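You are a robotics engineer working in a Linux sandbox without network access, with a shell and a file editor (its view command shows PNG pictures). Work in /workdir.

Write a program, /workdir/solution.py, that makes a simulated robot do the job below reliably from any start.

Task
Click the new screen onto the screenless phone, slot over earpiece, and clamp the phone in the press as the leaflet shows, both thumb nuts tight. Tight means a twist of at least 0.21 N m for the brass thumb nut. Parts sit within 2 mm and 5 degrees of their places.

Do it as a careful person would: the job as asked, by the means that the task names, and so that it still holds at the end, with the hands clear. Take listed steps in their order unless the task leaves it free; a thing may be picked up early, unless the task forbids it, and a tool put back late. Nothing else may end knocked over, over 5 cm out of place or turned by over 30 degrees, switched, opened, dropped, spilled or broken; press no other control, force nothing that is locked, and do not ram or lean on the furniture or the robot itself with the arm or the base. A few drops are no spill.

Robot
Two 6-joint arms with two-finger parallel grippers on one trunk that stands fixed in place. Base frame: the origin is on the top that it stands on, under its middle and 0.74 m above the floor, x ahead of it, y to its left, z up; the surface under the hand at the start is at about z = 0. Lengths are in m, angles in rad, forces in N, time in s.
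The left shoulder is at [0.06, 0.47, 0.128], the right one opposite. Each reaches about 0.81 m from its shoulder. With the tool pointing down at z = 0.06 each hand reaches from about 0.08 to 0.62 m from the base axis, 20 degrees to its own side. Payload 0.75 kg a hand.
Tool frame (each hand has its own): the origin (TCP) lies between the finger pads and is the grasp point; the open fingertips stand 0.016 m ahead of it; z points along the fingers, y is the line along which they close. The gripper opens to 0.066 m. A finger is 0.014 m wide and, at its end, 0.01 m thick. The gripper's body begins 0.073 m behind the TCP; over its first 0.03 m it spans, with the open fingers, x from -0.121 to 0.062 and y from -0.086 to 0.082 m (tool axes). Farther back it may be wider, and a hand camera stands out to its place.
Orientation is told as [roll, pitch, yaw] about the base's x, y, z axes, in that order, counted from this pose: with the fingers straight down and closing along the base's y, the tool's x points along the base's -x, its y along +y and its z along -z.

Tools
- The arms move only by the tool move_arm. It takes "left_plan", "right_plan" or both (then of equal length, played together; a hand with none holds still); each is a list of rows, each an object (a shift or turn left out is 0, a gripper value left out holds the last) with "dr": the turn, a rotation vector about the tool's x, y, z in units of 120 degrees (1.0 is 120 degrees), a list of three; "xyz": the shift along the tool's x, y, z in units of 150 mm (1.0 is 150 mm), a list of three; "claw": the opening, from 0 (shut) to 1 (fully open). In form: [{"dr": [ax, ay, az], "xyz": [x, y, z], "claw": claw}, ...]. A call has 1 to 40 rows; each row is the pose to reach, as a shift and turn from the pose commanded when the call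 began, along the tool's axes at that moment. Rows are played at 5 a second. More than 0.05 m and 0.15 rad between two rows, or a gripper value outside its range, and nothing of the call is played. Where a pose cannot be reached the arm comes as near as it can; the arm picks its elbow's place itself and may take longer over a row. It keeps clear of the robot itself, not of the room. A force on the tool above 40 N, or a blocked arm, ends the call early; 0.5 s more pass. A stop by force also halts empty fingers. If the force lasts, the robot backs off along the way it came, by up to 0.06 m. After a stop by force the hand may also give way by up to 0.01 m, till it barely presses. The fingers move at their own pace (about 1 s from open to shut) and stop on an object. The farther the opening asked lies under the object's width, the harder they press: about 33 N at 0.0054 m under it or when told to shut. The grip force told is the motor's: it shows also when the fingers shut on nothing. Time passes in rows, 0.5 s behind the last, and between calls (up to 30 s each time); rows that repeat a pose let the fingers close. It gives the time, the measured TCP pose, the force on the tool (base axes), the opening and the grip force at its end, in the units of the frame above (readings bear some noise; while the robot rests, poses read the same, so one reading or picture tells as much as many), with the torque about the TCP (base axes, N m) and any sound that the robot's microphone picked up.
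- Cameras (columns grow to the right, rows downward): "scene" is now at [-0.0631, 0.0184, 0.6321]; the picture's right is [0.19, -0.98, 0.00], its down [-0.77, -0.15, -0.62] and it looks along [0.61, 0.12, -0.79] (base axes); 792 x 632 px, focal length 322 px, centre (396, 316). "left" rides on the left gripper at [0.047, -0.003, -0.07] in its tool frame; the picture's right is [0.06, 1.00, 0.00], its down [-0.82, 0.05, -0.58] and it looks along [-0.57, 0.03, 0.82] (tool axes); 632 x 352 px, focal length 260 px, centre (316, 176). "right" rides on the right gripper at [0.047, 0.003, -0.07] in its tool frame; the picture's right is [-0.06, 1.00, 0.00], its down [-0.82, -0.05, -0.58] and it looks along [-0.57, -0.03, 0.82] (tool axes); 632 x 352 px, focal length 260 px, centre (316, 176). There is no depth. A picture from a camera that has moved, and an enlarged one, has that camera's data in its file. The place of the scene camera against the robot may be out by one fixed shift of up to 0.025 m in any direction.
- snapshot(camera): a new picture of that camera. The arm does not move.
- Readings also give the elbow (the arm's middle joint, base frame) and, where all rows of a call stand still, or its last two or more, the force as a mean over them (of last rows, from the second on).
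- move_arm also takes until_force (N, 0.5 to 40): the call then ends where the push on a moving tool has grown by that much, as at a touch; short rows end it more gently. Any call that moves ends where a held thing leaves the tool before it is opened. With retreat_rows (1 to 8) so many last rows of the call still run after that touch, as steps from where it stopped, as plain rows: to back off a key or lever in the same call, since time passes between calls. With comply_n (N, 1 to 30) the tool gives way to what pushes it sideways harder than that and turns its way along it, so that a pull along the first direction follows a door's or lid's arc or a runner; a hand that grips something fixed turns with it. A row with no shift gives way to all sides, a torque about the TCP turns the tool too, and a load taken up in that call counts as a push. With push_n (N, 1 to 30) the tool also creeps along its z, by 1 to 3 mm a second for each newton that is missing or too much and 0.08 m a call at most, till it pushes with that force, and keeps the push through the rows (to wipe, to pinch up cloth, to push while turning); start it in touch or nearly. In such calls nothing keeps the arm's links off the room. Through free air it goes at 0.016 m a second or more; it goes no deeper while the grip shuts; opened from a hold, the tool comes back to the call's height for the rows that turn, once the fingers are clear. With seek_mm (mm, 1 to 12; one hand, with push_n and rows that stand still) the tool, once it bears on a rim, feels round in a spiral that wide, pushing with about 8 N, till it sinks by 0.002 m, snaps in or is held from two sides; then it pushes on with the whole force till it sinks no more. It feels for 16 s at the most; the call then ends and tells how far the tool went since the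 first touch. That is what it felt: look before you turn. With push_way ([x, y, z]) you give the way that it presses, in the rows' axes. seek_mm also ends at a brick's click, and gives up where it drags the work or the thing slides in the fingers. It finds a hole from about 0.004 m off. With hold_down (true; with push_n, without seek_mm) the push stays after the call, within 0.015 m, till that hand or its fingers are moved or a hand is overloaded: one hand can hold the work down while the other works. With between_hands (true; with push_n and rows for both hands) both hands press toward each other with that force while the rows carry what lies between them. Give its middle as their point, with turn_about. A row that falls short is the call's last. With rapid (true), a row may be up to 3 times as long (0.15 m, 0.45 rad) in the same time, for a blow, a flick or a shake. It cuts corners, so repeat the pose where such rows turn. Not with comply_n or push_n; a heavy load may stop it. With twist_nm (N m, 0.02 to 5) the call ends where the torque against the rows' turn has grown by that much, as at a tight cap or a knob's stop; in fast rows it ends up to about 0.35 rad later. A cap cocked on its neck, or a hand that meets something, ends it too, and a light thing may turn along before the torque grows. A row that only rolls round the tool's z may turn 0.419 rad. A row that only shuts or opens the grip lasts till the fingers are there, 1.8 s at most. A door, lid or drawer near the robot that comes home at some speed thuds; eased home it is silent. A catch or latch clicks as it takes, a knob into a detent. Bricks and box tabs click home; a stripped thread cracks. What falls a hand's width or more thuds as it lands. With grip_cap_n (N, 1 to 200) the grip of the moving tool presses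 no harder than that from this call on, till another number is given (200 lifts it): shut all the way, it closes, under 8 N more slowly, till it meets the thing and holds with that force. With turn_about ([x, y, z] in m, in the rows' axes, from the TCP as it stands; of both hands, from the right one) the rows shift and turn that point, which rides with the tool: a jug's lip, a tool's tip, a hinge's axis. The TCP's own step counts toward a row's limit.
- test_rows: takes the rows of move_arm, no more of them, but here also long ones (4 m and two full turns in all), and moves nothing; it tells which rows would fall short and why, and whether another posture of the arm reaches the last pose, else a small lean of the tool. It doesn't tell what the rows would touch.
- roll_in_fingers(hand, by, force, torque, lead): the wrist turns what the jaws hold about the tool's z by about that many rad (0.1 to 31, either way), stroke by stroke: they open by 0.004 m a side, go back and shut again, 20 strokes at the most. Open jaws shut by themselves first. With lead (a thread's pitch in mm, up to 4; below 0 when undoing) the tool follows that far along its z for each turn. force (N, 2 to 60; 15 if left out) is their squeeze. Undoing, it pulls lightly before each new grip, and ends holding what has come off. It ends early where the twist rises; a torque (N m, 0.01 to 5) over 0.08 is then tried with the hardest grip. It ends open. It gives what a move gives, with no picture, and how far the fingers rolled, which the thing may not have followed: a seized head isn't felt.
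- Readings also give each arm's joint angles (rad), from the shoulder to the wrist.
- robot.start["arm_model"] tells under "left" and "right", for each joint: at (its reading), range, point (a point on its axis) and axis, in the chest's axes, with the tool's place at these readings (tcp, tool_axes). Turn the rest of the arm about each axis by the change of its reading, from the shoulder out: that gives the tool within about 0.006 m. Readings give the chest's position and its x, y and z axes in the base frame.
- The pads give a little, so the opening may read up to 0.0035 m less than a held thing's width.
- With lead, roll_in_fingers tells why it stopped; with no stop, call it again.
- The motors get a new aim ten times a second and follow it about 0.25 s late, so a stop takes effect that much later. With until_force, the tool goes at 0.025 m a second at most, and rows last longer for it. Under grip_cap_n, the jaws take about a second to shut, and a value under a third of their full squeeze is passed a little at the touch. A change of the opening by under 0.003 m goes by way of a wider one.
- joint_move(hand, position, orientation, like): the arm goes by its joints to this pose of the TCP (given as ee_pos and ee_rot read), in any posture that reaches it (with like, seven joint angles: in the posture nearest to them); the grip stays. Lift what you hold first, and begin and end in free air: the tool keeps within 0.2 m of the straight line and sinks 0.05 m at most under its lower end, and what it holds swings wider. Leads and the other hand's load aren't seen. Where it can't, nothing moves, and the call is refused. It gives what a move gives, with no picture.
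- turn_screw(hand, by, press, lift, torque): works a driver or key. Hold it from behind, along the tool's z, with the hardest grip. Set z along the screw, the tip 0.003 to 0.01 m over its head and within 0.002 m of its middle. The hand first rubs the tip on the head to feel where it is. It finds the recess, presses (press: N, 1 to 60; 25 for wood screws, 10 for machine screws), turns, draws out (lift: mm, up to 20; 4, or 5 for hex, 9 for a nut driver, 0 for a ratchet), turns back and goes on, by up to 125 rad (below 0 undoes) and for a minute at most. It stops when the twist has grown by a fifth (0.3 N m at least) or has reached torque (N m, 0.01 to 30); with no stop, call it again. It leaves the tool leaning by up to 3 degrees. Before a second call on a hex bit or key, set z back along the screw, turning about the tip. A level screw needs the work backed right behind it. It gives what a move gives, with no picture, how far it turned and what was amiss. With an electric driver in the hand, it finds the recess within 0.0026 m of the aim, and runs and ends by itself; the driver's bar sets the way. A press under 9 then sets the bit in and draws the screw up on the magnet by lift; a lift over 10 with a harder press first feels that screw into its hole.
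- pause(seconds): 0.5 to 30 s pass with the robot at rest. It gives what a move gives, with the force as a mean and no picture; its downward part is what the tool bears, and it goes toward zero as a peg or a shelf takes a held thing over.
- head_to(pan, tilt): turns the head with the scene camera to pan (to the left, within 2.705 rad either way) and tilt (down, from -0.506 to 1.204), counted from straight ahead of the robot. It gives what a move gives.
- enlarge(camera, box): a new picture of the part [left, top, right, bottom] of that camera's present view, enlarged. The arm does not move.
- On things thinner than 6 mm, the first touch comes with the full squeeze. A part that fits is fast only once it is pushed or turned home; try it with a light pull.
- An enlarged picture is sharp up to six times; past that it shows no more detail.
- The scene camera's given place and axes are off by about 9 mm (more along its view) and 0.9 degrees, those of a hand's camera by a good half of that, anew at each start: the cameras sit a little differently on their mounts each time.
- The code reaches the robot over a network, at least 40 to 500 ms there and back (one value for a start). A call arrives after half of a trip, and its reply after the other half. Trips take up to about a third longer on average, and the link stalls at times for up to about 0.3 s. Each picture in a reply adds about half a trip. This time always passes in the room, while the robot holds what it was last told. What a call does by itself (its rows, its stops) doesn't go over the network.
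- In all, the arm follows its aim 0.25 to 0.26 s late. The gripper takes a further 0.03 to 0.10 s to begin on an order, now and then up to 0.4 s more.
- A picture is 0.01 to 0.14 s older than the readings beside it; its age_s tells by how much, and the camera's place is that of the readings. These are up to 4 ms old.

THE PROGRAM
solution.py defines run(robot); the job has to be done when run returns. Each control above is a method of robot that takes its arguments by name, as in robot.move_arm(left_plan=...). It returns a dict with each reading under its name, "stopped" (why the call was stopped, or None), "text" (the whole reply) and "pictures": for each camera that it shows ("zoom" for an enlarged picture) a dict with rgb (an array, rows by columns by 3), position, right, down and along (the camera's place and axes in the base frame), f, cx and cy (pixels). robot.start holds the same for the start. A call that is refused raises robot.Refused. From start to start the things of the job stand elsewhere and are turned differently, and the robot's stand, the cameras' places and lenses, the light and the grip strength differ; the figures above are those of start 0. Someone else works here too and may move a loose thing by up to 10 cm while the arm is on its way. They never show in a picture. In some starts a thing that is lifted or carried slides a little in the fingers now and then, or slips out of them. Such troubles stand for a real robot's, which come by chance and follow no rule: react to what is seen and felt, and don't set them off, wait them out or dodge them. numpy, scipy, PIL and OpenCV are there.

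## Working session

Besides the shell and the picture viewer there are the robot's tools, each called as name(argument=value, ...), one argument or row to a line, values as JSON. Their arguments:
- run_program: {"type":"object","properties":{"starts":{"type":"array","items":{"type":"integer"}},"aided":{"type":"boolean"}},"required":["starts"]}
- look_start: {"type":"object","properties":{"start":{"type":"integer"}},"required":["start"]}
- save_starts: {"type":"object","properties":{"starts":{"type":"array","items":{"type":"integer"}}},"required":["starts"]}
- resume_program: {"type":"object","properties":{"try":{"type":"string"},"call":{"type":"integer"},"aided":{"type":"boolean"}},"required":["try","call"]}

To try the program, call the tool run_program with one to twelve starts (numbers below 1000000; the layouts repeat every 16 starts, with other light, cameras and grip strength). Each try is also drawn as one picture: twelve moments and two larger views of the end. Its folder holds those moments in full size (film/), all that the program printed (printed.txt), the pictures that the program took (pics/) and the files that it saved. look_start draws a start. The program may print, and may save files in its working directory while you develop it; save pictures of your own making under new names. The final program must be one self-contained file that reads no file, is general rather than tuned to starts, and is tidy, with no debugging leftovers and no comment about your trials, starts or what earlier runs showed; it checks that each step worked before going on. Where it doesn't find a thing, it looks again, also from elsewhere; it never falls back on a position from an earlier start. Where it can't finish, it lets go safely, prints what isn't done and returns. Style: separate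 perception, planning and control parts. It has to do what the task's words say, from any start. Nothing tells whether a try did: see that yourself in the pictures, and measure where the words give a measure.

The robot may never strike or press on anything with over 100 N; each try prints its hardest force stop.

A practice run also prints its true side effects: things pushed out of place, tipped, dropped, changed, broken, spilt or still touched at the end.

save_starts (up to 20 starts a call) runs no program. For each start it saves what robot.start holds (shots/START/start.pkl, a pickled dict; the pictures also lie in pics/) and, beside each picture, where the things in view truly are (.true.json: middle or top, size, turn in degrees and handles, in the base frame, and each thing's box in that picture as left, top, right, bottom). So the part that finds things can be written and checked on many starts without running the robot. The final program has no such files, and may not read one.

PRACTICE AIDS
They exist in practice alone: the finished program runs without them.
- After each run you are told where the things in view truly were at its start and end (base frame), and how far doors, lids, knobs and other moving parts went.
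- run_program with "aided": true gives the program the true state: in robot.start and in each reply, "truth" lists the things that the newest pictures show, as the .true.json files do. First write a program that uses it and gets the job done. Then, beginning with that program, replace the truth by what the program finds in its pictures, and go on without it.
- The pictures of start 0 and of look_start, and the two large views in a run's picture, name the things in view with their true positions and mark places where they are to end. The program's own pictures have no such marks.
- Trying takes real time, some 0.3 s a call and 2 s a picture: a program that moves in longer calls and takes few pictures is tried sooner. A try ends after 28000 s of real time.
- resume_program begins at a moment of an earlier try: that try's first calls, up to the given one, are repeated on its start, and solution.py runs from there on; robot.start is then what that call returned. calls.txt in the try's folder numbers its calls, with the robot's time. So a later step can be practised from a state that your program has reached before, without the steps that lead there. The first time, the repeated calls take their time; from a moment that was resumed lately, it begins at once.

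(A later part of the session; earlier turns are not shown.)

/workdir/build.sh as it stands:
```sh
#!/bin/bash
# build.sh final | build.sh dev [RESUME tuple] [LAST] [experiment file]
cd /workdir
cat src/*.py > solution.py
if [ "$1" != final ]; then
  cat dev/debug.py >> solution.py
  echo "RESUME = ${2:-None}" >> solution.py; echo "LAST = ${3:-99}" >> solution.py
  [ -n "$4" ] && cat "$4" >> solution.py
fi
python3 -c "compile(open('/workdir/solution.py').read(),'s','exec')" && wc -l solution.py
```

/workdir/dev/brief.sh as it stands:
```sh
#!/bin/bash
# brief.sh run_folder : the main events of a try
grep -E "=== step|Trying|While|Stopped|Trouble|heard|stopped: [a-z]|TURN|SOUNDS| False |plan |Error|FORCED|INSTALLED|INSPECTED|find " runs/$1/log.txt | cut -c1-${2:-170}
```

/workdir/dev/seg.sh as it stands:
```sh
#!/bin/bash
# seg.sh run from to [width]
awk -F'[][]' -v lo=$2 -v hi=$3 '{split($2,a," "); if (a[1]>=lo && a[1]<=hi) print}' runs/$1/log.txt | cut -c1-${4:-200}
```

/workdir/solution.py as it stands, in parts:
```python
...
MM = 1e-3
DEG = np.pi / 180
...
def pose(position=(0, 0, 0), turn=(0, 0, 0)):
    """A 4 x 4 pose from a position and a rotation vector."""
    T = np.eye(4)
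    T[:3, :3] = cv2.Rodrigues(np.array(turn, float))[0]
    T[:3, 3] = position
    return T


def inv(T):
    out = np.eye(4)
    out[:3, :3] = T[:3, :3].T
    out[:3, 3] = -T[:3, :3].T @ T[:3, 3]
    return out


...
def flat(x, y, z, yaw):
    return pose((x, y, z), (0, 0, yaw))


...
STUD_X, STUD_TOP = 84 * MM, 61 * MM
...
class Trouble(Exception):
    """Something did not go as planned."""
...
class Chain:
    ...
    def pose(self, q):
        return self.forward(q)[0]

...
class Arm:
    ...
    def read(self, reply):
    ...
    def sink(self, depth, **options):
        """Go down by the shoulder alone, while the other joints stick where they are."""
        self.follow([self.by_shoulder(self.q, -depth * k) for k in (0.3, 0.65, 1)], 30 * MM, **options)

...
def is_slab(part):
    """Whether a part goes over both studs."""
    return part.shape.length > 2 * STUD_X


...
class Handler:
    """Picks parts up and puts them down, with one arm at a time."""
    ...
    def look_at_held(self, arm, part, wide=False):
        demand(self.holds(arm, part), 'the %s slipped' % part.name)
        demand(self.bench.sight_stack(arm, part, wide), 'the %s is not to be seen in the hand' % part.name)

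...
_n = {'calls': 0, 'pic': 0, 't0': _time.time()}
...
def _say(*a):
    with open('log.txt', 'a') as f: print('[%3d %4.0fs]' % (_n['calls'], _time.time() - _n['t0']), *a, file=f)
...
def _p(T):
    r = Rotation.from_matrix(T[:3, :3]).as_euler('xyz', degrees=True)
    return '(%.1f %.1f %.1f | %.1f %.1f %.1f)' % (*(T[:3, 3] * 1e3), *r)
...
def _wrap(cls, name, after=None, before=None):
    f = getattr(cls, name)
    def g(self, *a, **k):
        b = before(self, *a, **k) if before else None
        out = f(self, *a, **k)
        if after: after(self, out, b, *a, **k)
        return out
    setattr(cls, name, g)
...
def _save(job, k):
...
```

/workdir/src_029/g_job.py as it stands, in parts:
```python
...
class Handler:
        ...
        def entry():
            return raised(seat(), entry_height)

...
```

```bash
cd /workdir && cat > dev/exp33.py <<'EOF'
FROM = None
_missed = set()
_line_up = Handler.line_up
def _bad_line_up(s, arm, part, entry):
    if is_slab(part) and part.name not in _missed:
        _missed.add(part.name)
        k = 1 if _n['calls'] % 2 else -1
        about = pose((k * STUD_X, 0, 0))
        _line_up(s, arm, part, lambda: entry() @ about @ flat(0, 0, 0, 1.6 * DEG) @ inv(about))
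        _say('FORCED miss', part.name, k)
        if part.name == 'pad' or (part.name == 'mould' and _n['calls'] % 4 > 1):
            arm.sink(12 * MM); arm.sink(10 * MM); s.look_at_held(arm, part)
            raise Trouble('FORCED let go')
    else:
        _line_up(s, arm, part, entry)
Handler.line_up = _bad_line_up
_wrap(Handler, 'take_out', lambda s, o, b, part: _say('FORCED took out', part.name, _p(part.world)))
_redone = []
_wrap(Job, 'open_press', None, lambda s: (_redone.append(1), _save(s, 40)))
def _force_redo(s, out, b):
    if not _redone:
        _say('FORCED redo')
        for step in (s.open_press, s.click_screen, s.fit_pad, s.fit_plate, s.fit_nuts, s.tighten_nuts): step()
_wrap(Job, 'tighten_nuts', _force_redo)
EOF
cat dev/rebuild.py dev/exp33.py > /tmp/e.py; ./build.sh dev None 99 /tmp/e.py; python3 -c "import ast;ast.parse(open('solution.py').read())"; awk 'length>120' src/*.py
```

```text
2717 solution.py
```

run_program(
  starts=[403,108,308,401,505,510],
)

```text
start 403: the program ran to its end; ended at 1431 s after 1306 calls; force stops 0; side effects: none; picture: runs/054_start403/film.png
truly, at the start (base frame, m): green phone mould middle [0.075, 0.223, 0.006], turned -112.0 degrees; screenless pink phone middle [0.271, -0.11, 0.018], turned -95.0 degrees; black press pad middle [0.392, 0.443, 0.018], turned -90.0 degrees; red pressure plate middle [0.474, 0.443, 0.019], turned -90.0 degrees; new white screen middle [0.357, -0.116, 0.015], turned -95.0 degrees; brass thumb nut middle [0.113, 0.078, 0.008], turned -27.0 degrees; brass thumb nut middle [0.351, -0.217, 0.012], turned -169.0 degrees; grey press mat middle [0.39, 0.443, 0.007], turned -90.0 degrees; grey screen mat middle [0.347, -0.138, 0.007], turned -95.0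 degrees; screen press leaflet middle [0.636, 0.201, 0.133], turned -91.0 degrees
truly, at the end (base frame, m): green phone mould middle [0.321, 0.159, 0.02], turned -90.0 degrees; screenless pink phone middle [0.271, -0.11, 0.018], turned -95.0 degrees; black press pad middle [0.392, 0.443, 0.018], turned -90.0 degrees; red pressure plate middle [0.474, 0.443, 0.019], turned -90.0 degrees; new white screen middle [0.357, -0.116, 0.015], turned -95.0 degrees; brass thumb nut middle [0.113, 0.078, 0.008], turned -27.0 degrees; brass thumb nut middle [0.351, -0.217, 0.012], turned -169.0 degrees; grey press mat middle [0.39, 0.443, 0.007], turned -90.0 degrees; grey screen mat middle [0.347, -0.138, 0.007], turned -95.0 degrees; screen press leaflet middle [0.636, 0.201, 0.133], turned -91.0 degrees
Trying again: FORCED let go.
Traceback (most recent call last):
  File "solution.py", line 2623, in run
    _say('=== step', k, name); step(); _save(job, k + 1)
                               ~~~~^^
  File "solution.py", line 2368, in fit_mould
    self.lay_on(self.bench.mould, self.bench.press)
    ~~~~~~~~~~~^^^^^^^^^^^^^^^^^^^^^^^^^^^^^^^^^^^^
  File "solution.py", line 2365, in lay_on
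    self.handler.install(part, lambda: level_over(below, HANDLING[part.name].seat) @ flat(0, 0, 0, turn))
    ~~~~~~~~~~~~~~~~~~~~^^^^^^^^^^^^^^^^^^^^^^^^^^^^^^^^^^^^^^^^^^^^^^^^^^^^^^^^^^^^^^^^^^^^^^^^^^^^^^^^^
  File "solution.py", line 2180, in install
    raise Trouble('the %s does not come to its place' % part.name)
<run_path>.Trouble: the mould does not come to its place

SOUNDS [] calls 1306 real 2310

start 108: the program ran to its end; ended at 2109 s after 1032 calls; force stops 0; side effects: none; picture: runs/054_start108/film.png
truly, at the start (base frame, m): green phone mould middle [0.182, 0.28, 0.014], turned 62.0 degrees; screenless pink phone middle [0.221, -0.282, 0.018], turned -62.0 degrees; black press pad middle [0.318, 0.263, 0.018], turned -107.0 degrees; red pressure plate middle [0.397, 0.239, 0.019], turned -107.0 degrees; new white screen middle [0.297, -0.242, 0.015], turned -62.0 degrees; brass thumb nut middle [0.414, -0.282, 0.012], turned 45.0 degrees; brass thumb nut middle [0.31, -0.342, 0.012], turned 93.0 degrees; grey screen mat middle [0.301, -0.265, 0.007], turned -62.0 degrees; grey press mat middle [0.316, 0.264, 0.007], turned -107.0 degrees; screen press leaflet middle [0.61, 0.027, 0.133], turned -90.0 degrees
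truly, at the end (base frame, m): green phone mould middle [0.27, 0.009, 0.02], turned 90.0 degrees; screenless pink phone middle [0.27, 0.009, 0.025], turned -90.0 degrees; black press pad middle [0.27, 0.01, 0.033], turned -90.0 degrees; red pressure plate middle [0.27, 0.01, 0.042], turned -90.0 degrees; new white screen middle [0.27, 0.009, 0.029], turned -90.0 degrees; brass thumb nut middle [0.27, 0.094, 0.055], turned -138.0 degrees; brass thumb nut middle [0.27, -0.074, 0.055], turned 84.0 degrees; grey press mat middle [0.316, 0.263, 0.007], turned -107.0 degrees; grey screen mat middle [0.301, -0.265, 0.007], turned -62.0 degrees
Trying again: FORCED let go.
Trying again: the mould is not to be seen in the hand.
Trying again: FORCED let go.
The screen is on and clamped. The nuts withstood 0.36 and 0.37 N m.
The screen is on and clamped. The nuts withstood 0.35 and 0.45 N m.
SOUNDS ['snap', 'pop', 'snap'] calls 1032 real 2283

start 308: the program ran to its end; ended at 1468 s after 944 calls; force stops 0; side effects: none; picture: runs/054_start308/film.png
truly, at the start (base frame, m): green phone mould middle [0.128, 0.184, 0.006], turned -170.0 degrees; screenless pink phone middle [0.209, -0.165, 0.018], turned -64.0 degrees; black press pad middle [0.344, 0.474, 0.018], turned -72.0 degrees; red pressure plate middle [0.422, 0.5, 0.019], turned -72.0 degrees; new white screen middle [0.286, -0.127, 0.015], turned -64.0 degrees; brass thumb nut middle [0.397, 0.147, 0.008], turned -31.0 degrees; brass thumb nut middle [0.473, 0.085, 0.008], turned -144.0 degrees; grey press mat middle [0.342, 0.474, 0.007], turned -72.0 degrees; grey screen mat middle [0.288, -0.15, 0.007], turned -64.0 degrees; screen press leaflet middle [0.645, 0.231, 0.133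], turned -93.0 degrees
truly, at the end (base frame, m): green phone mould middle [0.321, 0.16, 0.02], turned 90.0 degrees; screenless pink phone middle [0.321, 0.16, 0.025], turned -90.0 degrees; black press pad middle [0.319, 0.159, 0.033], turned -90.0 degrees; red pressure plate middle [0.319, 0.16, 0.042], turned -90.0 degrees; new white screen middle [0.321, 0.16, 0.028], turned -91.0 degrees; brass thumb nut middle [0.32, 0.244, 0.055], turned -127.0 degrees; brass thumb nut middle [0.32, 0.076, 0.055], turned 113.0 degrees; grey press mat middle [0.342, 0.474, 0.007], turned -72.0 degrees; grey screen mat middle [0.288, -0.15, 0.007], turned -64.0 degrees; screen press leaflet middle [0.645, 0.231, 0.133], turned -93.0 degrees
Trying again: FORCED let go.
Trying again: the left arm was stopped in row 7 (left hand): the held thing left the tool.
The screen is on and clamped. The nuts withstood 0.37 and 0.38 N m.
The screen is on and clamped. The nuts withstood 0.35 and 0.36 N m.
SOUNDS ['snap', 'pop', 'snap', 'pop', 'snap'] calls 944 real 1920

start 401: the program ran to its end; ended at 2026 s after 1128 calls; force stops 0; side effects: none; picture: runs/054_start401/film.png
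truly, at the start (base frame, m): green phone mould middle [0.186, 0.068, 0.006], turned 131.0 degrees; screenless pink phone middle [0.263, -0.263, 0.018], turned -93.0 degrees; black press pad middle [0.241, 0.3, 0.018], turned -92.0 degrees; red pressure plate middle [0.323, 0.297, 0.019], turned -92.0 degrees; new white screen middle [0.348, -0.268, 0.015], turned -93.0 degrees; brass thumb nut middle [0.072, -0.18, 0.008], turned -164.0 degrees; brass thumb nut middle [0.252, -0.158, 0.008], turned 43.0 degrees; grey screen mat middle [0.339, -0.29, 0.007], turned -93.0 degrees; screen press leaflet middle [0.57, 0.109, 0.133], turned -101.0 degrees; grey press mat middle [0.239, 0.3, 0.007], turned -92.0 degrees
truly, at the end (base frame, m): green phone mould middle [0.321, 0.009, 0.02], turned 90.0 degrees; screenless pink phone middle [0.321, 0.009, 0.025], turned -90.0 degrees; black press pad middle [0.32, 0.01, 0.033], turned -90.0 degrees; red pressure plate middle [0.32, 0.01, 0.042], turned -90.0 degrees; brass thumb nut middle [0.32, 0.094, 0.055], turned 163.0 degrees; brass thumb nut middle [0.32, -0.074, 0.055], turned -78.0 degrees; grey press mat middle [0.239, 0.3, 0.007], turned -92.0 degrees; grey screen mat middle [0.339, -0.29, 0.007], turned -93.0 degrees
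Trying again: FORCED let go.
Trying again: the right arm was stopped in row 14 (right hand): the held thing left the tool.
Trying again: the nut is not where it was.
The screen is on and clamped. The nuts withstood 0.35 and 0.35 N m.
Trying again: the left arm was stopped in row 13 (left hand): the held thing left the tool.
The screen is on and clamped. The nuts withstood 0.39 and 0.39 N m.
SOUNDS ['snap', 'pop', 'snap', 'pop', 'snap', 'pop', 'snap', 'pop', 'snap', 'pop', 'snap'] calls 1128 real 2325

start 505: the program ran to its end; ended at 2372 s after 1128 calls; force stops 0; side effects: none; picture: runs/054_start505/film.png
truly, at the start (base frame, m): green phone mould middle [0.208, 0.275, 0.014], turned 35.0 degrees; screenless pink phone middle [0.2, -0.3, 0.018], turned -102.0 degrees; black press pad middle [0.367, 0.248, 0.018], turned -97.0 degrees; red pressure plate middle [0.449, 0.239, 0.019], turned -97.0 degrees; new white screen middle [0.284, -0.318, 0.015], turned -102.0 degrees; brass thumb nut middle [0.194, -0.404, 0.012], turned 74.0 degrees; brass thumb nut middle [0.225, -0.118, 0.008], turned 58.0 degrees; grey press mat middle [0.365, 0.248, 0.007], turned -97.0 degrees; screen press leaflet middle [0.641, 0.045, 0.133], turned -83.0 degrees; grey screen mat middle [0.271, -0.338, 0.007], turned -102.0 degrees
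truly, at the end (base frame, m): green phone mould middle [0.319, -0.041, 0.02], turned -90.0 degrees; screenless pink phone middle [0.319, -0.04, 0.025], turned -90.0 degrees; black press pad middle [0.321, -0.04, 0.033], turned -90.0 degrees; red pressure plate middle [0.32, -0.039, 0.042], turned 90.0 degrees; new white screen middle [0.319, -0.04, 0.028], turned -90.0 degrees; brass thumb nut middle [0.32, 0.044, 0.055], turned 104.0 degrees; brass thumb nut middle [0.32, -0.124, 0.055], turned 27.0 degrees; grey screen mat middle [0.272, -0.338, 0.007], turned -102.0 degrees; grey press mat middle [0.365, 0.248, 0.007], turned -97.0 degrees
Trying again: the mould is not where it was.
Trying again: FORCED let go.
Trying again: FORCED let go.
Trying again: the right arm was stopped in row 10 (right hand): the held thing left the tool.
Trying again: the left arm was stopped in row 6 (left hand): the held thing left the tool.
Trying again: the fingers find no room beside the plate.
The screen is on and clamped. The nuts withstood 0.35 and 0.45 N m.
The screen is on and clamped. The nuts withstood 0.35 and 0.38 N m.
SOUNDS ['snap', 'pop', 'snap', 'pop', 'snap'] calls 1128 real 2598

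start 510: the program ran to its end; ended at 2016 s after 973 calls; force stops 0; side effects: none; picture: runs/054_start510/film.png
truly, at the start (base frame, m): green phone mould middle [0.203, 0.222, 0.015], turned -138.0 degrees; screenless pink phone middle [0.206, -0.33, 0.018], turned -95.0 degrees; black press pad middle [0.36, 0.271, 0.018], turned -78.0 degrees; red pressure plate middle [0.441, 0.288, 0.019], turned -78.0 degrees; new white screen middle [0.291, -0.337, 0.015], turned -95.0 degrees; brass thumb nut middle [0.227, -0.125, 0.008], turned -148.0 degrees; brass thumb nut middle [0.344, -0.18, 0.008], turned 59.0 degrees; grey press mat middle [0.358, 0.27, 0.007], turned -78.0 degrees; grey screen mat middle [0.281, -0.359, 0.007], turned -95.0 degrees; screen press leaflet middle [0.644, -0.054, 0.133], turned -88.0 degrees
truly, at the end (base frame, m): green phone mould middle [0.319, -0.04, 0.02], turned -90.0 degrees; screenless pink phone middle [0.319, -0.04, 0.025], turned -90.0 degrees; black press pad middle [0.32, -0.041, 0.033], turned -90.0 degrees; red pressure plate middle [0.32, -0.04, 0.042], turned -90.0 degrees; new white screen middle [0.319, -0.04, 0.028], turned -90.0 degrees; brass thumb nut middle [0.32, 0.044, 0.055], turned -142.0 degrees; brass thumb nut middle [0.32, -0.124, 0.055], turned -55.0 degrees; grey screen mat middle [0.281, -0.359, 0.007], turned -95.0 degrees; grey press mat middle [0.358, 0.27, 0.007], turned -78.0 degrees
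Trying again: FORCED let go.
Trying again: the pad is not to be seen in the press.
The screen is on and clamped. The nuts withstood 0.38 and 0.37 N m.
The screen is on and clamped. The nuts withstood 0.35 and 0.38 N m.
SOUNDS ['snap', 'pop', 'snap', 'pop', 'snap', 'pop', 'snap', 'pop', 'snap'] calls 973 real 2209
```

```bash
cd /workdir; dev/brief.sh 054_start403 150 | head -40; dev/seg.sh 054_start403 14 130 220 | grep -v nudge | head -170
```

```text
[  0    2s] === step 0 look at the bench
[  5   16s] find mould True (59.0 213.4 -3.6 | -0.8 0.3 67.3) f.mould:0.99/227
[  6   21s] find plate True (460.2 432.5 8.9 | 0.1 0.5 89.5) f.plate:0.99/152
[  7   28s] find pad True (377.4 433.3 9.4 | -0.0 0.3 89.6) f.pad:0.37/152
[  8   42s] find screen True (337.6 -126.6 18.8 | 0.3 -0.6 -94.7) f.screen:0.99/156
[ 10   54s] find phone True (254.3 -120.4 15.2 | 0.3 -0.6 -94.7) f.phone:0.98/222
[ 11   57s] find nut True (95.9 68.2 1.4 | -0.5 -0.1 0.0) f.nut:0.98/81
[ 12   59s] find nut True (335.0 -229.4 5.4 | -0.7 -0.3 0.0) f.nut:0.98/81
[ 14   67s] === step 1 put the mould on the studs
[ 14   67s] plan mould ('0.94', 'left', 'grasp', '(4.0 0.0 15.8 | 0.0 0.0 0.0)', 'goal', '(319.1 160.8 14.0 | 0.0 0.0 -90.3)')
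[ 31   97s] FORCED miss mould -1
[ 35  103s] Trying again: FORCED let go.
[ 44  133s] find mould True (384.3 154.3 12.5 | 15.0 0.4 87.8) f.mould:0.82/226
[ 47  142s] plan mould ('0.57', 'left', 'grasp', '(4.0 0.0 12.8 | 0.0 0.0 0.0)', 'goal', '(319.1 160.8 14.0 | 0.0 0.0 -90.3)')
[131  263s] plan mould ('0.42', 'left', 'grasp', '(4.0 0.0 12.8 | 0.0 0.0 0.0)', 'goal', '(319.1 160.8 14.0 | 0.0 0.0 -90.3)')
[208  379s] plan mould ('0.42', 'left', 'grasp', '(4.0 0.0 12.8 | 0.0 0.0 0.0)', 'goal', '(319.1 160.8 14.0 | 0.0 0.0 -90.3)')
[295  535s] plan mould ('0.42', 'left', 'grasp', '(4.0 0.0 12.8 | 0.0 0.0 0.0)', 'goal', '(319.1 160.8 14.0 | 0.0 0.0 -90.3)')
[373  655s] plan mould ('0.42', 'left', 'grasp', '(4.0 0.0 12.8 | 0.0 0.0 0.0)', 'goal', '(319.1 160.8 14.0 | 0.0 0.0 -90.3)')
[457  782s] plan mould ('0.42', 'left', 'grasp', '(4.0 0.0 12.8 | 0.0 0.0 0.0)', 'goal', '(319.1 160.8 14.0 | 0.0 0.0 -90.3)')
[546  913s] plan mould ('0.42', 'left', 'grasp', '(4.0 0.0 12.8 | 0.0 0.0 0.0)', 'goal', '(319.1 160.8 14.0 | 0.0 0.0 -90.3)')
[640 1140s] plan mould ('0.42', 'left', 'grasp', '(4.0 0.0 12.8 | 0.0 0.0 0.0)', 'goal', '(319.1 160.8 14.0 | 0.0 0.0 -90.3)')
[717 1314s] plan mould ('0.42', 'left', 'grasp', '(4.0 0.0 12.8 | 0.0 0.0 0.0)', 'goal', '(319.1 160.8 14.0 | 0.0 0.0 -90.3)')
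[809 1462s] plan mould ('0.42', 'left', 'grasp', '(4.0 0.0 12.8 | 0.0 0.0 0.0)', 'goal', '(319.1 160.8 14.0 | 0.0 0.0 -90.3)')
[887 1604s] plan mould ('0.42', 'left', 'grasp', '(4.0 0.0 12.8 | 0.0 0.0 0.0)', 'goal', '(319.1 160.8 14.0 | 0.0 0.0 -90.3)')
[965 1761s] plan mould ('0.42', 'left', 'grasp', '(4.0 0.0 12.8 | 0.0 0.0 0.0)', 'goal', '(319.1 160.8 14.0 | 0.0 0.0 -90.3)')
[1064 1936s] plan mould ('0.82', 'left', 'grasp', '(4.0 0.0 14.7 | 0.0 0.0 0.0)', 'goal', '(319.1 160.8 14.0 | 0.0 0.0 -90.3)')
[1141 2058s] plan mould ('0.75', 'left', 'grasp', '(4.0 0.0 14.4 | 0.0 0.0 0.0)', 'goal', '(319.1 160.8 14.0 | 0.0 0.0 -90.3)')
[1224 2199s] plan mould ('0.42', 'left', 'grasp', '(4.0 0.0 12.8 | 0.0 0.0 0.0)', 'goal', '(319.1 160.8 14.0 | 0.0 0.0 -90.3)')
    _say('=== step', k, name); step(); _save(job, k + 1)
    raise Trouble('the %s does not come to its place' % part.name)
<run_path>.Trouble: the mould does not come to its place
[1306 2310s] SOUNDS [] calls 1306 real 2310
[ 14   67s] align  True {} hand moved (-0.00 0.00 -0.04 | 0.08 -0.24 -4.29) err (-0.00 0.00 -0.04 | 0.08 -0.24 -4.29)
[ 14   67s]        c.press:0.85/242 c.mould:0.93/93 c.screen:0.85/156 c.phone:0.80/222 c.nut:0.70/91
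[ 14   67s] === saved state 1 at call 14
[ 14   67s] === step 1 put the mould on the studs
[ 14   67s] plan mould ('0.94', 'left', 'grasp', '(4.0 0.0 15.8 | 0.0 0.0 0.0)', 'goal', '(319.1 160.8 14.0 | 0.0 0.0 -90.3)')
[ 15   71s]     l travel/pick 14 rows; at (73.9 220.6 75.9 | 0.0 -0.1 -112.6) lag [-3.1 -0.1 -0.4 -0.2 -1.  -0.3] F [-0.4, -1.2, 0.3] Tz -0.01 gap 65.9
[ 16   73s] part mould True {} hand moved (0.54 -1.80 -0.55 | -0.29 -0.22 -0.28) err (0.02 -1.67 -0.57 | -0.11 -0.38 -4.33)
[ 16   73s]        c.mould:0.97/107
[ 16   73s]        tip in part [-0.5  -0.88 60.65]
[ 17   75s]     l go/pick 6 rows; at (72.9 220.6 31.5 | -0.1 -0.1 -112.9) lag [-1.3 -1.2 -1.9  3.1  3.2 -6.6] F [0.0, 0.1, 0.3] Tz 0.04 gap 65.9
[ 18   76s] part mould True {} hand moved (-0.08 -0.01 0.06 | -0.05 -0.03 0.04) err (-0.05 -1.46 -0.47 | -0.15 -0.39 -4.29)
[ 18   76s]        c.mould:0.95/105
[ 18   76s]        tip in part [ 0.41 -0.03 15.67]
[ 19   77s]     l go/pick 5 rows; at (72.9 220.0 17.3 | 0.0 0.0 -112.8) lag [ 1.4  2.6 -2.9 -1.4  0.3  0.4] F [-0.1, -0.6, -0.9] Tz 0.03 gap 65.9
[ 20   78s]     l sink/pick 5 rows; at (73.0 220.2 16.9 | 0.0 0.2 -112.7) lag [  0.1 -20.6  -1.   -0.9   1.6   2.7] F [-1.5, 6.4, 13.9] Tz 0.08 gap 65.9
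[ 21   79s]     l ease/pick/attempt 1 rows; at (73.0 220.1 16.8 | 0.0 0.3 -112.6) lag [ 0.8 -9.4 -2.1 -1.8  2.8  5.2] F [-0.3, 5.0, 7.7] Tz 0.04 gap 65.9
[ 22   81s]     l grip/pick/attempt 1 rows; at (73.0 220.0 16.8 | 0.1 0.3 -112.8) lag [ 1.6 -9.5 -2.  -3.1  2.3  2.8] F [-0.6, 2.7, 6.8] Tz 0.05 gap 51.3
[ 23   83s]     l travel/carry 14 rows; at (233.8 154.2 78.2 | 0.1 0.3 -90.6) lag [ 3.8  3.4 -6.   0.   3.1  0.6] F [0.3, -1.6, -1.9] Tz 0.01 gap 51.3
[ 24   85s] held mould True c.mould:0.95/99 moved (0.44 0.46 -0.25 | 0.38 -0.26 0.06) in hand (-4.3 0.1 -17.1 | 0.3 -0.6 0.2)
[ 25   88s]     l go/bring_over 11 rows; at (318.9 157.7 91.1 | -0.6 0.7 -90.4) lag [-3.2  1.5  1.3  2.9  3.1 -2.9] F [0.4, -0.6, -0.9] Tz -0.02 gap 51.3
[ 27   91s] stack mould True {} hand moved (-0.10 -2.26 -1.89 | 0.44 -0.20 0.11) err (0.11 -2.54 -2.12 | 0.51 -0.58 -3.97)
[ 27   91s]        c.press:1.00/17 c.mould:0.97/99 f.press:0.73/159 f.mould:0.96/176
[ 27   91s]        part moved (-0.05 0.01 -0.01 | 0.10 -0.12 -0.06) in press (1.1 2.6 76.0 | -0.7 -0.1 179.9) in hand (-4.3 0.1 -17.1 | 0.4 -0.7 0.1)
[ 28   93s]     l go/bring_over 3 rows; at (319.5 156.6 82.6 | -0.4 0.6 -90.3) lag [-1.8 -0.6 -1.2  1.1  1.6 -0.7] F [0.6, -1.0, -1.4] Tz -0.04 gap 51.3
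[ 31   97s] stack mould True {} hand moved (0.03 0.18 0.09 | 0.00 -0.03 0.02) err (0.20 -2.32 -2.06 | 0.52 -0.59 -3.97)
[ 31   97s]        c.press:0.36/11 c.mould:0.95/99 f.press:0.76/153 f.mould:0.97/164
[ 31   97s]        part moved (-0.02 -0.00 -0.02 | -0.11 0.11 0.02) in press (-0.6 -3.5 65.4 | 0.8 -0.2 -178.4) in hand (-4.3 0.1 -17.2 | 0.3 -0.6 0.1)
[ 31   97s] FORCED miss mould -1
[ 32   99s]     l sink/_bad_line_up 5 rows; at (322.9 155.9 79.4 | -0.0 1.0 -88.9) lag [ -0.5 -16.1  -8.4  -0.7   9.3  -0.3] F [-4.0, 5.0, 7.1] Tz 0.01 gap 51.3
[ 33  100s]     l sink/_bad_line_up 5 rows; at (323.1 155.8 79.4 | -0.4 1.2 -88.9) lag [ -1.4 -19.9  -6.4   2.7   8.   -2.5] F [-3.0, 1.6, 9.2] Tz 0.0 gap 51.3
[ 35  103s] stack mould True {} hand moved (0.03 -0.23 0.09 | 0.01 -0.01 -0.04) err (0.21 -2.58 -1.96 | 0.53 -0.60 -4.00)
[ 35  103s]        c.press:0.36/11 c.mould:0.97/99 f.press:0.77/149 f.mould:0.96/183
[ 35  103s]        part moved (0.21 -0.01 0.05 | 0.02 -0.96 0.01) in press (-0.6 -3.7 62.2 | -0.0 -0.3 -178.4) in hand (-4.1 0.1 -17.1 | 0.3 -1.5 0.1)
[ 35  103s] Trying again: FORCED let go.
[ 36  104s]     l grip/open_hands/back_out 1 rows; at (322.6 155.4 76.7 | -0.4 1.3 -88.8) lag [ -0.1 -11.9  -4.2   2.    3.4  -0.8] F [0.2, 0.1, 1.2] Tz 0.0 gap 66.1
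[ 37  107s]     l travel/park 20 rows; at (300.6 469.3 220.1 | -0.3 -0.2 -0.1) lag [-2.7 -0.3 -0.   5.6 -3.3 -4.4] F [-0.9, -0.5, -0.8] Tz -0.01 gap 66.1
[ 44  133s] find mould True (384.3 154.3 12.5 | 15.0 0.4 87.8) f.mould:0.82/226
[ 45  138s]     l travel/inspect 21 rows; at (385.6 151.2 75.8 | -0.2 0.2 -92.4) lag [ 0.  -0.3  1.4 -0.8  3.4 -4.1] F [-1.9, 2.6, -1.1] Tz -0.03 gap 66.1
[ 47  142s] stack mould True {} hand moved (-0.06 1.03 1.81 | -0.32 0.09 -0.29) err (-0.02 -1.10 -0.07 | 0.05 -0.49 -4.25)
[ 47  142s]        c.press:0.91/59 c.mould:0.67/132 f.press:0.82/223 f.mould:0.81/199
[ 47  142s]        part moved (-0.19 2.38 1.85 | 0.36 0.15 -0.51) in press (-6.3 -64.8 13.1 | 15.1 0.6 -2.0) in hand (-2.7 -3.0 -60.9 | 15.2 0.9 179.8)
[ 47  142s] plan mould ('0.57', 'left', 'grasp', '(4.0 0.0 12.8 | 0.0 0.0 0.0)', 'goal', '(319.1 160.8 14.0 | 0.0 0.0 -90.3)')
[ 48  144s]     l travel/pick 10 rows; at (387.0 151.4 84.8 | -15.2 -0.4 -92.3) lag [-1.1  0.7  1.3 -2.3  2.1  1. ] F [2.2, -2.8, 0.4] Tz -0.02 gap 66.1
[ 49  146s] part mould True {} hand moved (-0.00 -0.54 -0.04 | -0.28 -0.05 0.01) err (-0.18 -1.15 0.19 | -0.32 -0.53 -4.06)
[ 49  146s]        c.mould:0.86/107
[ 49  146s]        tip in part [ -0.6  -15.98  54.4 ]
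[ 50  147s]     l go/pick 6 rows; at (390.5 151.3 41.7 | -15.3 -0.3 -92.5) lag [ 0.8 -0.1  4.8 -2.8  1.2 -1.4] F [-1.9, 1.9, -1.0] Tz 0.02 gap 66.1
[ 51  148s] part mould True {} hand moved (0.18 -0.14 -0.22 | 0.08 0.25 -0.07) err (0.00 -1.24 -0.02 | -0.23 -0.27 -4.16)
[ 51  148s]        c.mould:0.81/106
[ 51  148s]        tip in part [-1.35 -1.13 13.85]
[ 52  149s]     l go/pick 6 rows; at (388.2 150.7 27.4 | -15.3 -0.5 -92.5) lag [-1.4  3.7 -7.8 -1.6  9.  -2.4] F [-0.5, 0.4, 0.8] Tz 0.05 gap 66.0
[ 53  150s]     l sink/pick 5 rows; at (388.3 150.5 27.4 | -15.3 -0.3 -92.3) lag [  0.6 -21.6  -1.9  -0.9   1.2   4.3] F [-3.2, 3.3, 6.5] Tz 0.11 gap 65.7
[ 54  151s]     l grip/pick/attempt 1 rows; at (389.4 151.4 25.5 | -15.3 -0.2 -92.3) lag [ -1.8 -16.7  -3.6  -2.5   0.4   2.3] F [0.4, -0.2, 6.7] Tz -0.03 gap 51.1
[ 55  154s]     l travel/carry 9 rows; at (407.4 157.8 74.0 | -0.2 0.4 -90.2) lag [-0.9  2.8 -3.1 -0.4 -1.  -1.9] F [1.3, -1.2, -1.7] Tz 0.01 gap 51.1
[ 56  155s] held mould True c.mould:0.79/103 moved (0.37 2.18 0.00 | 0.28 0.16 0.99) in hand (-2.3 -0.0 -13.5 | 0.5 -0.2 0.9)
[ 57  158s]     l go/bring_over 11 rows; at (320.3 158.2 88.2 | -0.6 0.1 -91.2) lag [-2.8  2.3 -2.7  2.7 -0.8 -4.6] F [1.1, -1.0, -2.1] Tz 0.02 gap 51.1
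[ 59  161s] stack mould True {} hand moved (-0.25 -1.95 -2.69 | 0.85 -0.81 0.75) err (-0.27 -3.97 -4.21 | 1.17 -1.37 -3.31)
[ 59  161s]        c.press:0.75/8 c.mould:0.78/105 f.press:0.73/164 f.mould:0.73/168
[ 59  161s]        part moved (0.14 0.16 -0.48 | 0.54 -0.38 -0.15) in press (-1.0 0.9 77.0 | -0.4 -1.3 179.1) in hand (-2.2 0.1 -13.9 | 1.0 -0.6 0.7)
[ 60  163s]     l go/bring_over 3 rows; at (318.8 159.3 80.1 | -1.0 0.5 -90.9) lag [-0.7 -4.9  3.3  0.4  0.   2.1] F [-1.0, 1.3, -1.5] Tz 0.01 gap 51.1
[ 63  167s] stack mould True {} hand moved (0.22 0.32 0.15 | -0.11 -0.07 0.01) err (0.03 -3.67 -4.05 | 1.06 -1.42 -3.31)
[ 63  167s]        c.press:0.08/13 c.mould:0.80/101 f.press:0.75/149 f.mould:0.75/154
[ 63  167s]        part moved (-0.21 0.01 0.00 | -0.12 0.02 0.02) in press (0.0 -1.0 65.7 | 0.2 -0.4 179.9) in hand (-2.4 0.1 -13.9 | 0.9 -0.6 0.7)
[ 64  168s]     l sink/enter 5 rows; at (320.4 158.8 78.1 | -1.0 0.4 -91.0) lag [ -1.1 -23.3  -3.8   0.2   4.5   0.9] F [-4.2, 4.8, 11.4] Tz -0.05 gap 51.1
[ 66  171s] stack mould True {} hand moved (0.16 -0.04 0.15 | -0.12 -0.04 -0.05) err (0.19 -3.71 -3.85 | 0.94 -1.45 -3.36)
[ 66  171s]        c.press:0.08/13 c.mould:0.79/103 f.press:0.75/146 f.mould:0.74/155
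[ 66  171s]        part moved (0.35 -0.04 0.00 | -0.23 -0.99 -0.02) in press (0.2 -1.2 64.0 | -0.2 -1.1 -179.9) in hand (-2.0 0.1 -13.9 | 0.7 -1.6 0.7)
[ 67  172s]     l sink/enter 5 rows; at (320.5 158.8 77.9 | -1.1 0.6 -90.9) lag [-0.4 -8.1 -6.3  1.   8.4 -0.8] F [-0.6, 0.6, 5.3] Tz 0.02 gap 51.1
[ 69  175s] stack mould True {} hand moved (-0.02 0.14 0.16 | -0.08 -0.01 -0.01) err (0.17 -3.57 -3.65 | 0.86 -1.45 -3.38)
[ 69  175s]        c.press:0.23/13 c.mould:0.79/101 f.press:0.74/147 f.mould:0.76/157
[ 69  175s]        part moved (-0.06 0.00 0.03 | -0.29 -0.26 -0.04) in press (0.2 -1.5 63.9 | -0.6 -1.2 -179.9) in hand (-2.1 0.1 -13.9 | 0.4 -1.8 0.7)
[ 70  176s]     l go/enter 3 rows; at (319.2 159.0 79.2 | -0.6 1.8 -90.6) lag [-4.3 -0.3 -1.1  3.   2.1  1.1] F [-1.3, 1.4, -2.1] Tz -0.01 gap 51.1
[ 73  179s] stack mould True {} hand moved (-0.03 0.28 0.09 | -0.13 -0.01 -0.06) err (0.17 -3.35 -3.58 | 0.75 -1.47 -3.42)
[ 73  179s]        c.press:0.00/13 c.mould:0.79/102 f.press:0.73/145 f.mould:0.79/155
[ 73  179s]        part moved (0.18 0.01 0.01 | 0.13 -0.15 0.02) in press (-1.0 -0.5 65.1 | 0.2 -0.6 179.9) in hand (-1.9 0.1 -13.9 | 0.5 -2.0 0.7)
[ 74  181s]     l sink/enter 5 rows; at (318.5 157.9 68.3 | -1.3 2.4 -90.6) lag [ 0.9 -2.4 -1.3  1.2 -1.4  9.4] F [-0.2, -0.2, -0.5] Tz 0.04 gap 51.1
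[ 76  185s] stack mould True {} hand moved (1.66 2.74 4.35 | -0.20 1.23 -0.73) err (1.90 -0.79 0.90 | 0.59 -0.23 -4.14)
[ 76  185s]        c.press:0.87/23 c.mould:0.77/102 f.press:0.75/159 f.mould:0.71/157
[ 76  185s]        part moved (1.46 -0.05 -0.03 | -0.71 -8.09 -0.05) in press (0.2 -1.9 50.1 | -1.1 -6.4 -178.8) in hand (-0.4 0.1 -13.9 | -0.2 -10.1 0.6)
[ 77  186s]     l go/enter 4 rows; at (317.0 157.6 78.7 | 0.1 10.2 -90.6) lag [ 2.6 -0.3  0.3 -1.3  2.5  8.2] F [-2.8, 3.0, -1.7] Tz -0.01 gap 51.1
[ 80  190s] stack mould True {} hand moved (-0.09 0.42 0.01 | -0.19 -0.12 -0.20) err (1.53 -0.55 1.00 | 0.37 -0.37 -4.27)
[ 80  190s]        c.press:0.86/14 c.mould:0.72/102 f.press:0.74/143 f.mould:0.68/157
[ 80  190s]        part moved (-0.00 -0.01 -0.04 | -0.10 0.08 0.08) in press (-0.6 0.8 65.2 | 0.4 0.3 -179.8) in hand (-0.4 0.1 -13.9 | -0.3 -10.0 0.7)
[ 81  191s]     l sink/enter 5 rows; at (317.4 157.5 73.4 | -0.2 11.2 -90.6) lag [  0.9 -10.3  -8.4   0.8  10.6   2. ] F [-2.3, 2.4, 5.2] Tz -0.04 gap 51.1
[ 83  193s] stack mould True {} hand moved (-0.37 -0.11 0.09 | 0.02 -0.00 0.01) err (1.12 -0.64 1.11 | 0.38 -0.38 -4.26)
[ 83  193s]        c.press:0.86/28 c.mould:0.73/102 f.press:0.77/129 f.mould:0.73/159
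[ 83  193s]        part moved (-0.42 -0.01 0.11 | 0.11 -0.98 -0.14) in press (-0.2 1.8 59.8 | -0.2 0.3 -179.8) in hand (-0.9 0.1 -13.9 | -0.2 -11.0 0.6)
[ 84  195s]     l sink/enter 5 rows; at (317.3 157.1 73.2 | -0.4 11.2 -90.5) lag [-1.1 -9.8 -3.8  2.8  4.6  0.1] F [-2.4, 2.8, 0.7] Tz -0.01 gap 51.1
[ 86  197s] stack mould True {} hand moved (-0.16 0.03 0.01 | -0.06 0.07 0.10) err (0.95 -0.60 1.11 | 0.33 -0.31 -4.16)
[ 86  197s]        c.press:0.74/27 c.mould:0.78/102 f.press:0.77/129 f.mould:0.70/160
[ 86  197s]        part moved (-0.17 0.00 0.03 | -0.10 -0.17 -0.02) in press (-0.2 1.8 59.8 | -0.5 0.2 -179.7) in hand (-1.0 0.1 -13.9 | -0.3 -11.1 0.5)
[ 87  198s]     l go/enter 3 rows; at (318.6 156.9 77.1 | 0.0 11.3 -90.9) lag [ 0.6  3.1  0.2  0.3  0.1 -1.6] F [1.4, -1.4, -0.3] Tz -0.02 gap 51.1
[ 89  201s] stack mould True {} hand moved (-0.23 0.03 -0.25 | 0.03 0.06 -0.06) err (0.71 -0.55 0.86 | 0.36 -0.25 -4.21)
[ 89  201s]        c.press:1.00/20 c.mould:0.78/102 f.press:0.72/143 f.mould:0.67/160
[ 89  201s]        part moved (-0.13 0.01 0.09 | -0.02 -0.02 -0.02) in press (-0.4 0.3 64.0 | -0.2 0.2 179.9) in hand (-1.2 0.1 -13.8 | -0.3 -11.2 0.5)
[ 90  202s]     l sink/enter 5 rows; at (318.9 157.8 66.0 | -0.9 12.7 -90.8) lag [-1.5  0.7 -3.7 -1.6  1.3  2.6] F [1.6, 0.4, -2.6] Tz -0.04 gap 51.1
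[ 92  205s] stack mould True {} hand moved (-0.03 -0.13 0.01 | 0.02 0.01 0.05) err (0.64 -0.70 0.89 | 0.37 -0.24 -4.16)
[ 92  205s]        c.press:0.73/37 c.mould:0.79/101 f.press:0.75/134 f.mould:0.70/160
[ 92  205s]        part moved (-0.28 -0.01 0.07 | 0.04 -0.35 -0.02) in press (1.4 0.4 52.9 | -1.0 1.2 -179.9) in hand (-1.5 0.1 -13.8 | -0.2 -11.5 0.5)
[ 93  207s]     l go/slide_down 8 rows; at (318.9 156.5 31.0 | -0.0 11.8 -90.8) lag [ 0.5  2.3 -6.6 -0.4 10.1 -1.6] F [-0.7, 1.1, -0.2] Tz -0.01 gap 51.1
[ 94  208s]     l grip/let_go/place 1 rows; at (319.3 156.5 31.2 | -0.0 11.8 -90.7) lag [-0.4  2.8 -8.2 -0.1 11.4 -0.8] F [0.0, -0.4, 0.7] Tz -0.02 gap 58.0
[ 95  209s]     l go/let_go 5 rows; at (318.5 156.9 66.1 | -0.3 11.8 -90.7) lag [-0.9 -1.   2.   4.3  1.  -2.1] F [1.2, -1.9, -0.1] Tz 0.02 gap 58.0
[ 97  212s] stack mould True {} hand moved (-0.89 -0.56 -0.48 | -0.44 -0.23 0.13) err (-0.22 -1.18 0.40 | -0.06 -0.45 -4.04)
[ 97  212s]        c.press:0.75/103 c.mould:0.80/107 f.press:0.78/225 f.mould:0.73/196
[ 97  212s]        part moved (0.53 -0.24 3.53 | 0.19 -0.40 -0.15) in press (-0.6 0.2 17.5 | 0.0 -0.0 179.8) in hand (5.6 0.8 -48.7 | -0.2 -11.6 0.4)
[ 98  215s]     l travel/hover 9 rows; at (318.0 152.3 55.6 | -0.1 0.1 -90.4) lag [ 3.9  4.6 -4.6  0.2  1.7  4.9] F [-0.3, 0.1, -0.7] Tz 0.02 gap 0.0
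[100  217s] stack mould True {} hand moved (-0.00 -0.26 0.24 | 0.09 -0.03 -0.01) err (0.83 -1.09 0.60 | 0.29 -0.36 -4.16)
[100  217s]        c.press:1.00/15 c.mould:0.95/21 f.press:0.79/226 f.mould:0.75/180
[100  217s]        part moved (-0.12 0.11 -0.22 | 0.02 0.18 0.12) in press (-0.5 0.1 17.3 | 0.1 0.1 179.9) in hand (-8.0 1.2 -38.1 | 0.2 0.0 0.0)
[101  218s]     l go/hover 3 rows; at (318.4 153.0 43.5 | 0.0 0.0 -90.4) lag [ 2.6  3.  -1.6 -0.7 -1.2  4.2] F [-1.0, 1.0, -0.2] Tz -0.03 gap 0.0
[102  219s]     l sink/press_on 5 rows; at (318.2 153.2 41.3 | -0.3 0.6 -90.4) lag [  0.6 -28.1  -6.1  -1.2   8.1   1.3] F [-6.6, 8.6, 18.1] Tz -0.02 gap 0.0
[103  220s]     l go/press_on 6 rows; at (318.8 152.3 70.6 | -0.0 0.1 -90.6) lag [ 3.2  6.4 -7.2 -1.3  3.   2.9] F [0.9, -1.3, -0.3] Tz 0.0 gap 0.0
[105  225s] stack mould True {} hand moved (-0.00 0.10 0.11 | 0.02 0.01 0.06) err (0.78 -0.97 0.68 | 0.30 -0.36 -4.10)
[105  225s]        c.press:1.00/18 c.mould:1.00/23 f.press:0.81/226 f.mould:0.73/180
[105  225s]        part moved (0.00 -0.02 0.02 | -0.03 0.02 0.02) in press (-0.5 0.1 17.3 | 0.0 0.2 179.9) in hand (-7.9 -0.0 -53.2 | 0.1 -0.0 0.2)
[106  228s]     l travel/hover 8 rows; at (317.9 159.5 56.5 | -0.3 0.1 -90.4) lag [-1.2 -1.9  1.6  3.7  4.5 -3.1] F [-1.8, 2.1, -0.6] Tz 0.02 gap 0.0
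[108  231s] stack mould True {} hand moved (-0.17 0.14 -0.11 | 0.03 0.03 0.00) err (0.69 -0.78 0.60 | 0.34 -0.32 -4.10)
[108  231s]        c.press:1.00/17 c.mould:0.95/22 f.press:0.80/226 f.mould:0.75/176
[108  231s]        part moved (-0.01 0.03 -0.06 | 0.00 0.00 -0.01) in press (-0.5 0.1 17.3 | 0.0 0.2 179.9) in hand (-0.9 1.1 -39.3 | 0.3 0.0 0.0)
[109  232s]     l go/hover 3 rows; at (319.0 159.4 44.7 | -0.1 0.1 -90.4) lag [-1.5 -1.2 -0.3  0.4  3.6 -1.9] F [0.1, 0.8, -0.1] Tz 0.0 gap 0.0
[110  233s]     l sink/press_on 5 rows; at (318.6 159.8 41.5 | -0.4 0.6 -90.3) lag [  1.1 -27.8  -2.9  -2.2   3.7   3.2] F [-3.6, 4.6, 14.9] Tz 0.02 gap 0.0
[111  234s]     l sink/press_on 5 rows; at (318.6 159.7 41.5 | -0.7 0.8 -90.3) lag [ -0.6 -41.6  -5.3   1.8   7.3  -0.5] F [-7.1, 9.0, 21.6] Tz -0.05 gap 0.0
[112  236s]     l go/press_on 6 rows; at (318.5 157.9 70.1 | -0.0 0.2 -90.4) lag [ 3.1  4.2 -2.5 -2.7  1.7  4.1] F [-1.6, 1.5, -1.0] Tz -0.03 gap 0.0
[114  240s] stack mould True {} hand moved (-0.00 -0.12 -0.10 | 0.07 0.03 -0.02) err (0.67 -0.92 0.49 | 0.40 -0.30 -4.12)
[114  240s]        c.press:0.95/19 c.mould:1.00/24 f.press:0.82/226 f.mould:0.77/177
[114  240s]        part moved (0.00 0.02 -0.01 | 0.00 -0.03 -0.02) in press (-0.5 0.1 17.3 | 0.0 0.1 179.9) in hand (-2.2 0.7 -53.0 | 0.1 -0.2 -0.0)
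[115  241s]     l travel/hover 8 rows; at (320.3 156.9 56.4 | -0.1 0.1 -90.4) lag [ -0.8   6.1 -10.9   0.3   7.3  -0.4] F [0.0, 0.4, 0.3] Tz -0.01 gap 0.0
[117  245s] stack mould True {} hand moved (-0.00 0.01 -0.08 | 0.04 0.03 0.02) err (0.70 -0.91 0.40 | 0.44 -0.27 -4.10)
[117  245s]        c.press:1.00/17 c.mould:0.97/20 f.press:0.79/227 f.mould:0.76/178
[117  245s]        part moved (-0.01 -0.01 -0.01 | 0.00 0.02 0.02) in press (-0.5 0.1 17.2 | 0.0 0.2 179.9) in hand (-3.4 -1.3 -39.3 | 0.2 -0.0 0.0)
[118  246s]     l go/hover 3 rows; at (319.9 156.7 43.8 | -0.1 0.1 -90.0) lag [  0.1   7.2 -10.5   0.5   6.8   7. ] F [-0.7, 0.8, -0.4] Tz 0.0 gap 0.0
[119  247s]     l sink/press_on 5 rows; at (319.4 157.1 41.5 | -0.5 0.6 -90.0) lag [  0.2 -29.8  -3.1   0.3   5.3   0.1] F [-5.0, 7.9, 17.6] Tz -0.01 gap 0.0
[120  248s]     l go/press_on 6 rows; at (318.7 157.5 70.8 | -0.1 0.0 -90.4) lag [ 0.5  2.  -2.1  2.   1.7 -0.1] F [0.8, -1.0, 0.5] Tz -0.04 gap 0.0
[122  251s] stack mould True {} hand moved (-0.00 0.30 -0.02 | -0.02 0.02 -0.03) err (0.70 -0.60 0.39 | 0.41 -0.25 -4.13)
[122  251s]        c.press:0.95/20 c.mould:1.00/23 f.press:0.79/228 f.mould:0.76/178
[122  251s]        part moved (-0.00 0.04 -0.03 | 0.02 0.01 -0.01) in press (-0.5 0.1 17.2 | 0.1 0.2 179.9) in hand (-2.8 0.1 -53.6 | 0.2 0.1 -0.0)
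[123  253s]     l travel/hover 8 rows; at (319.0 159.3 56.1 | -0.1 0.2 -90.0) lag [-0.5  1.  -1.9 -0.2  4.3  7.1] F [1.0, 0.1, -1.5] Tz -0.02 gap 0.0
[125  255s] stack mould True {} hand moved (-0.09 -0.30 0.10 | 0.09 -0.02 0.00) err (0.64 -0.87 0.48 | 0.51 -0.26 -4.12)
[125  255s]        c.press:1.00/17 c.mould:1.00/22 f.press:0.79/229 f.mould:0.77/177
[125  255s]        part moved (-0.02 0.04 -0.08 | -0.00 0.05 0.05) in press (-0.4 0.0 17.1 | 0.1 0.2 180.0) in hand (-1.1 0.5 -38.9 | 0.2 0.0 -0.4)
[126  256s]     l go/hover 3 rows; at (319.2 159.2 44.7 | 0.1 -0.1 -90.4) lag [-0.7 -2.9  1.9 -0.4 -1.6 -0.1] F [-0.6, 0.7, -0.5] Tz -0.05 gap 0.0
[127  257s]     l sink/press_on 5 rows; at (318.9 159.3 41.5 | -0.2 0.4 -90.3) lag [  1.  -26.6  -4.8  -1.4   5.1   2.7] F [-4.6, 5.8, 15.8] Tz -0.03 gap 0.0
[128  259s]     l sink/press_on 5 rows; at (319.0 159.2 41.5 | -0.6 0.8 -90.3) lag [ -0.1 -39.8  -8.1   0.3  11.2  -0.3] F [-6.4, 8.4, 22.6] Tz -0.02 gap 0.0
[129  260s]     l go/press_on 6 rows; at (318.9 157.9 70.2 | -0.2 -0.0 -90.5) lag [ 0.3  4.2 -3.5  3.5  0.8 -2.9] F [1.5, -1.2, -0.2] Tz 0.02 gap 0.0
```

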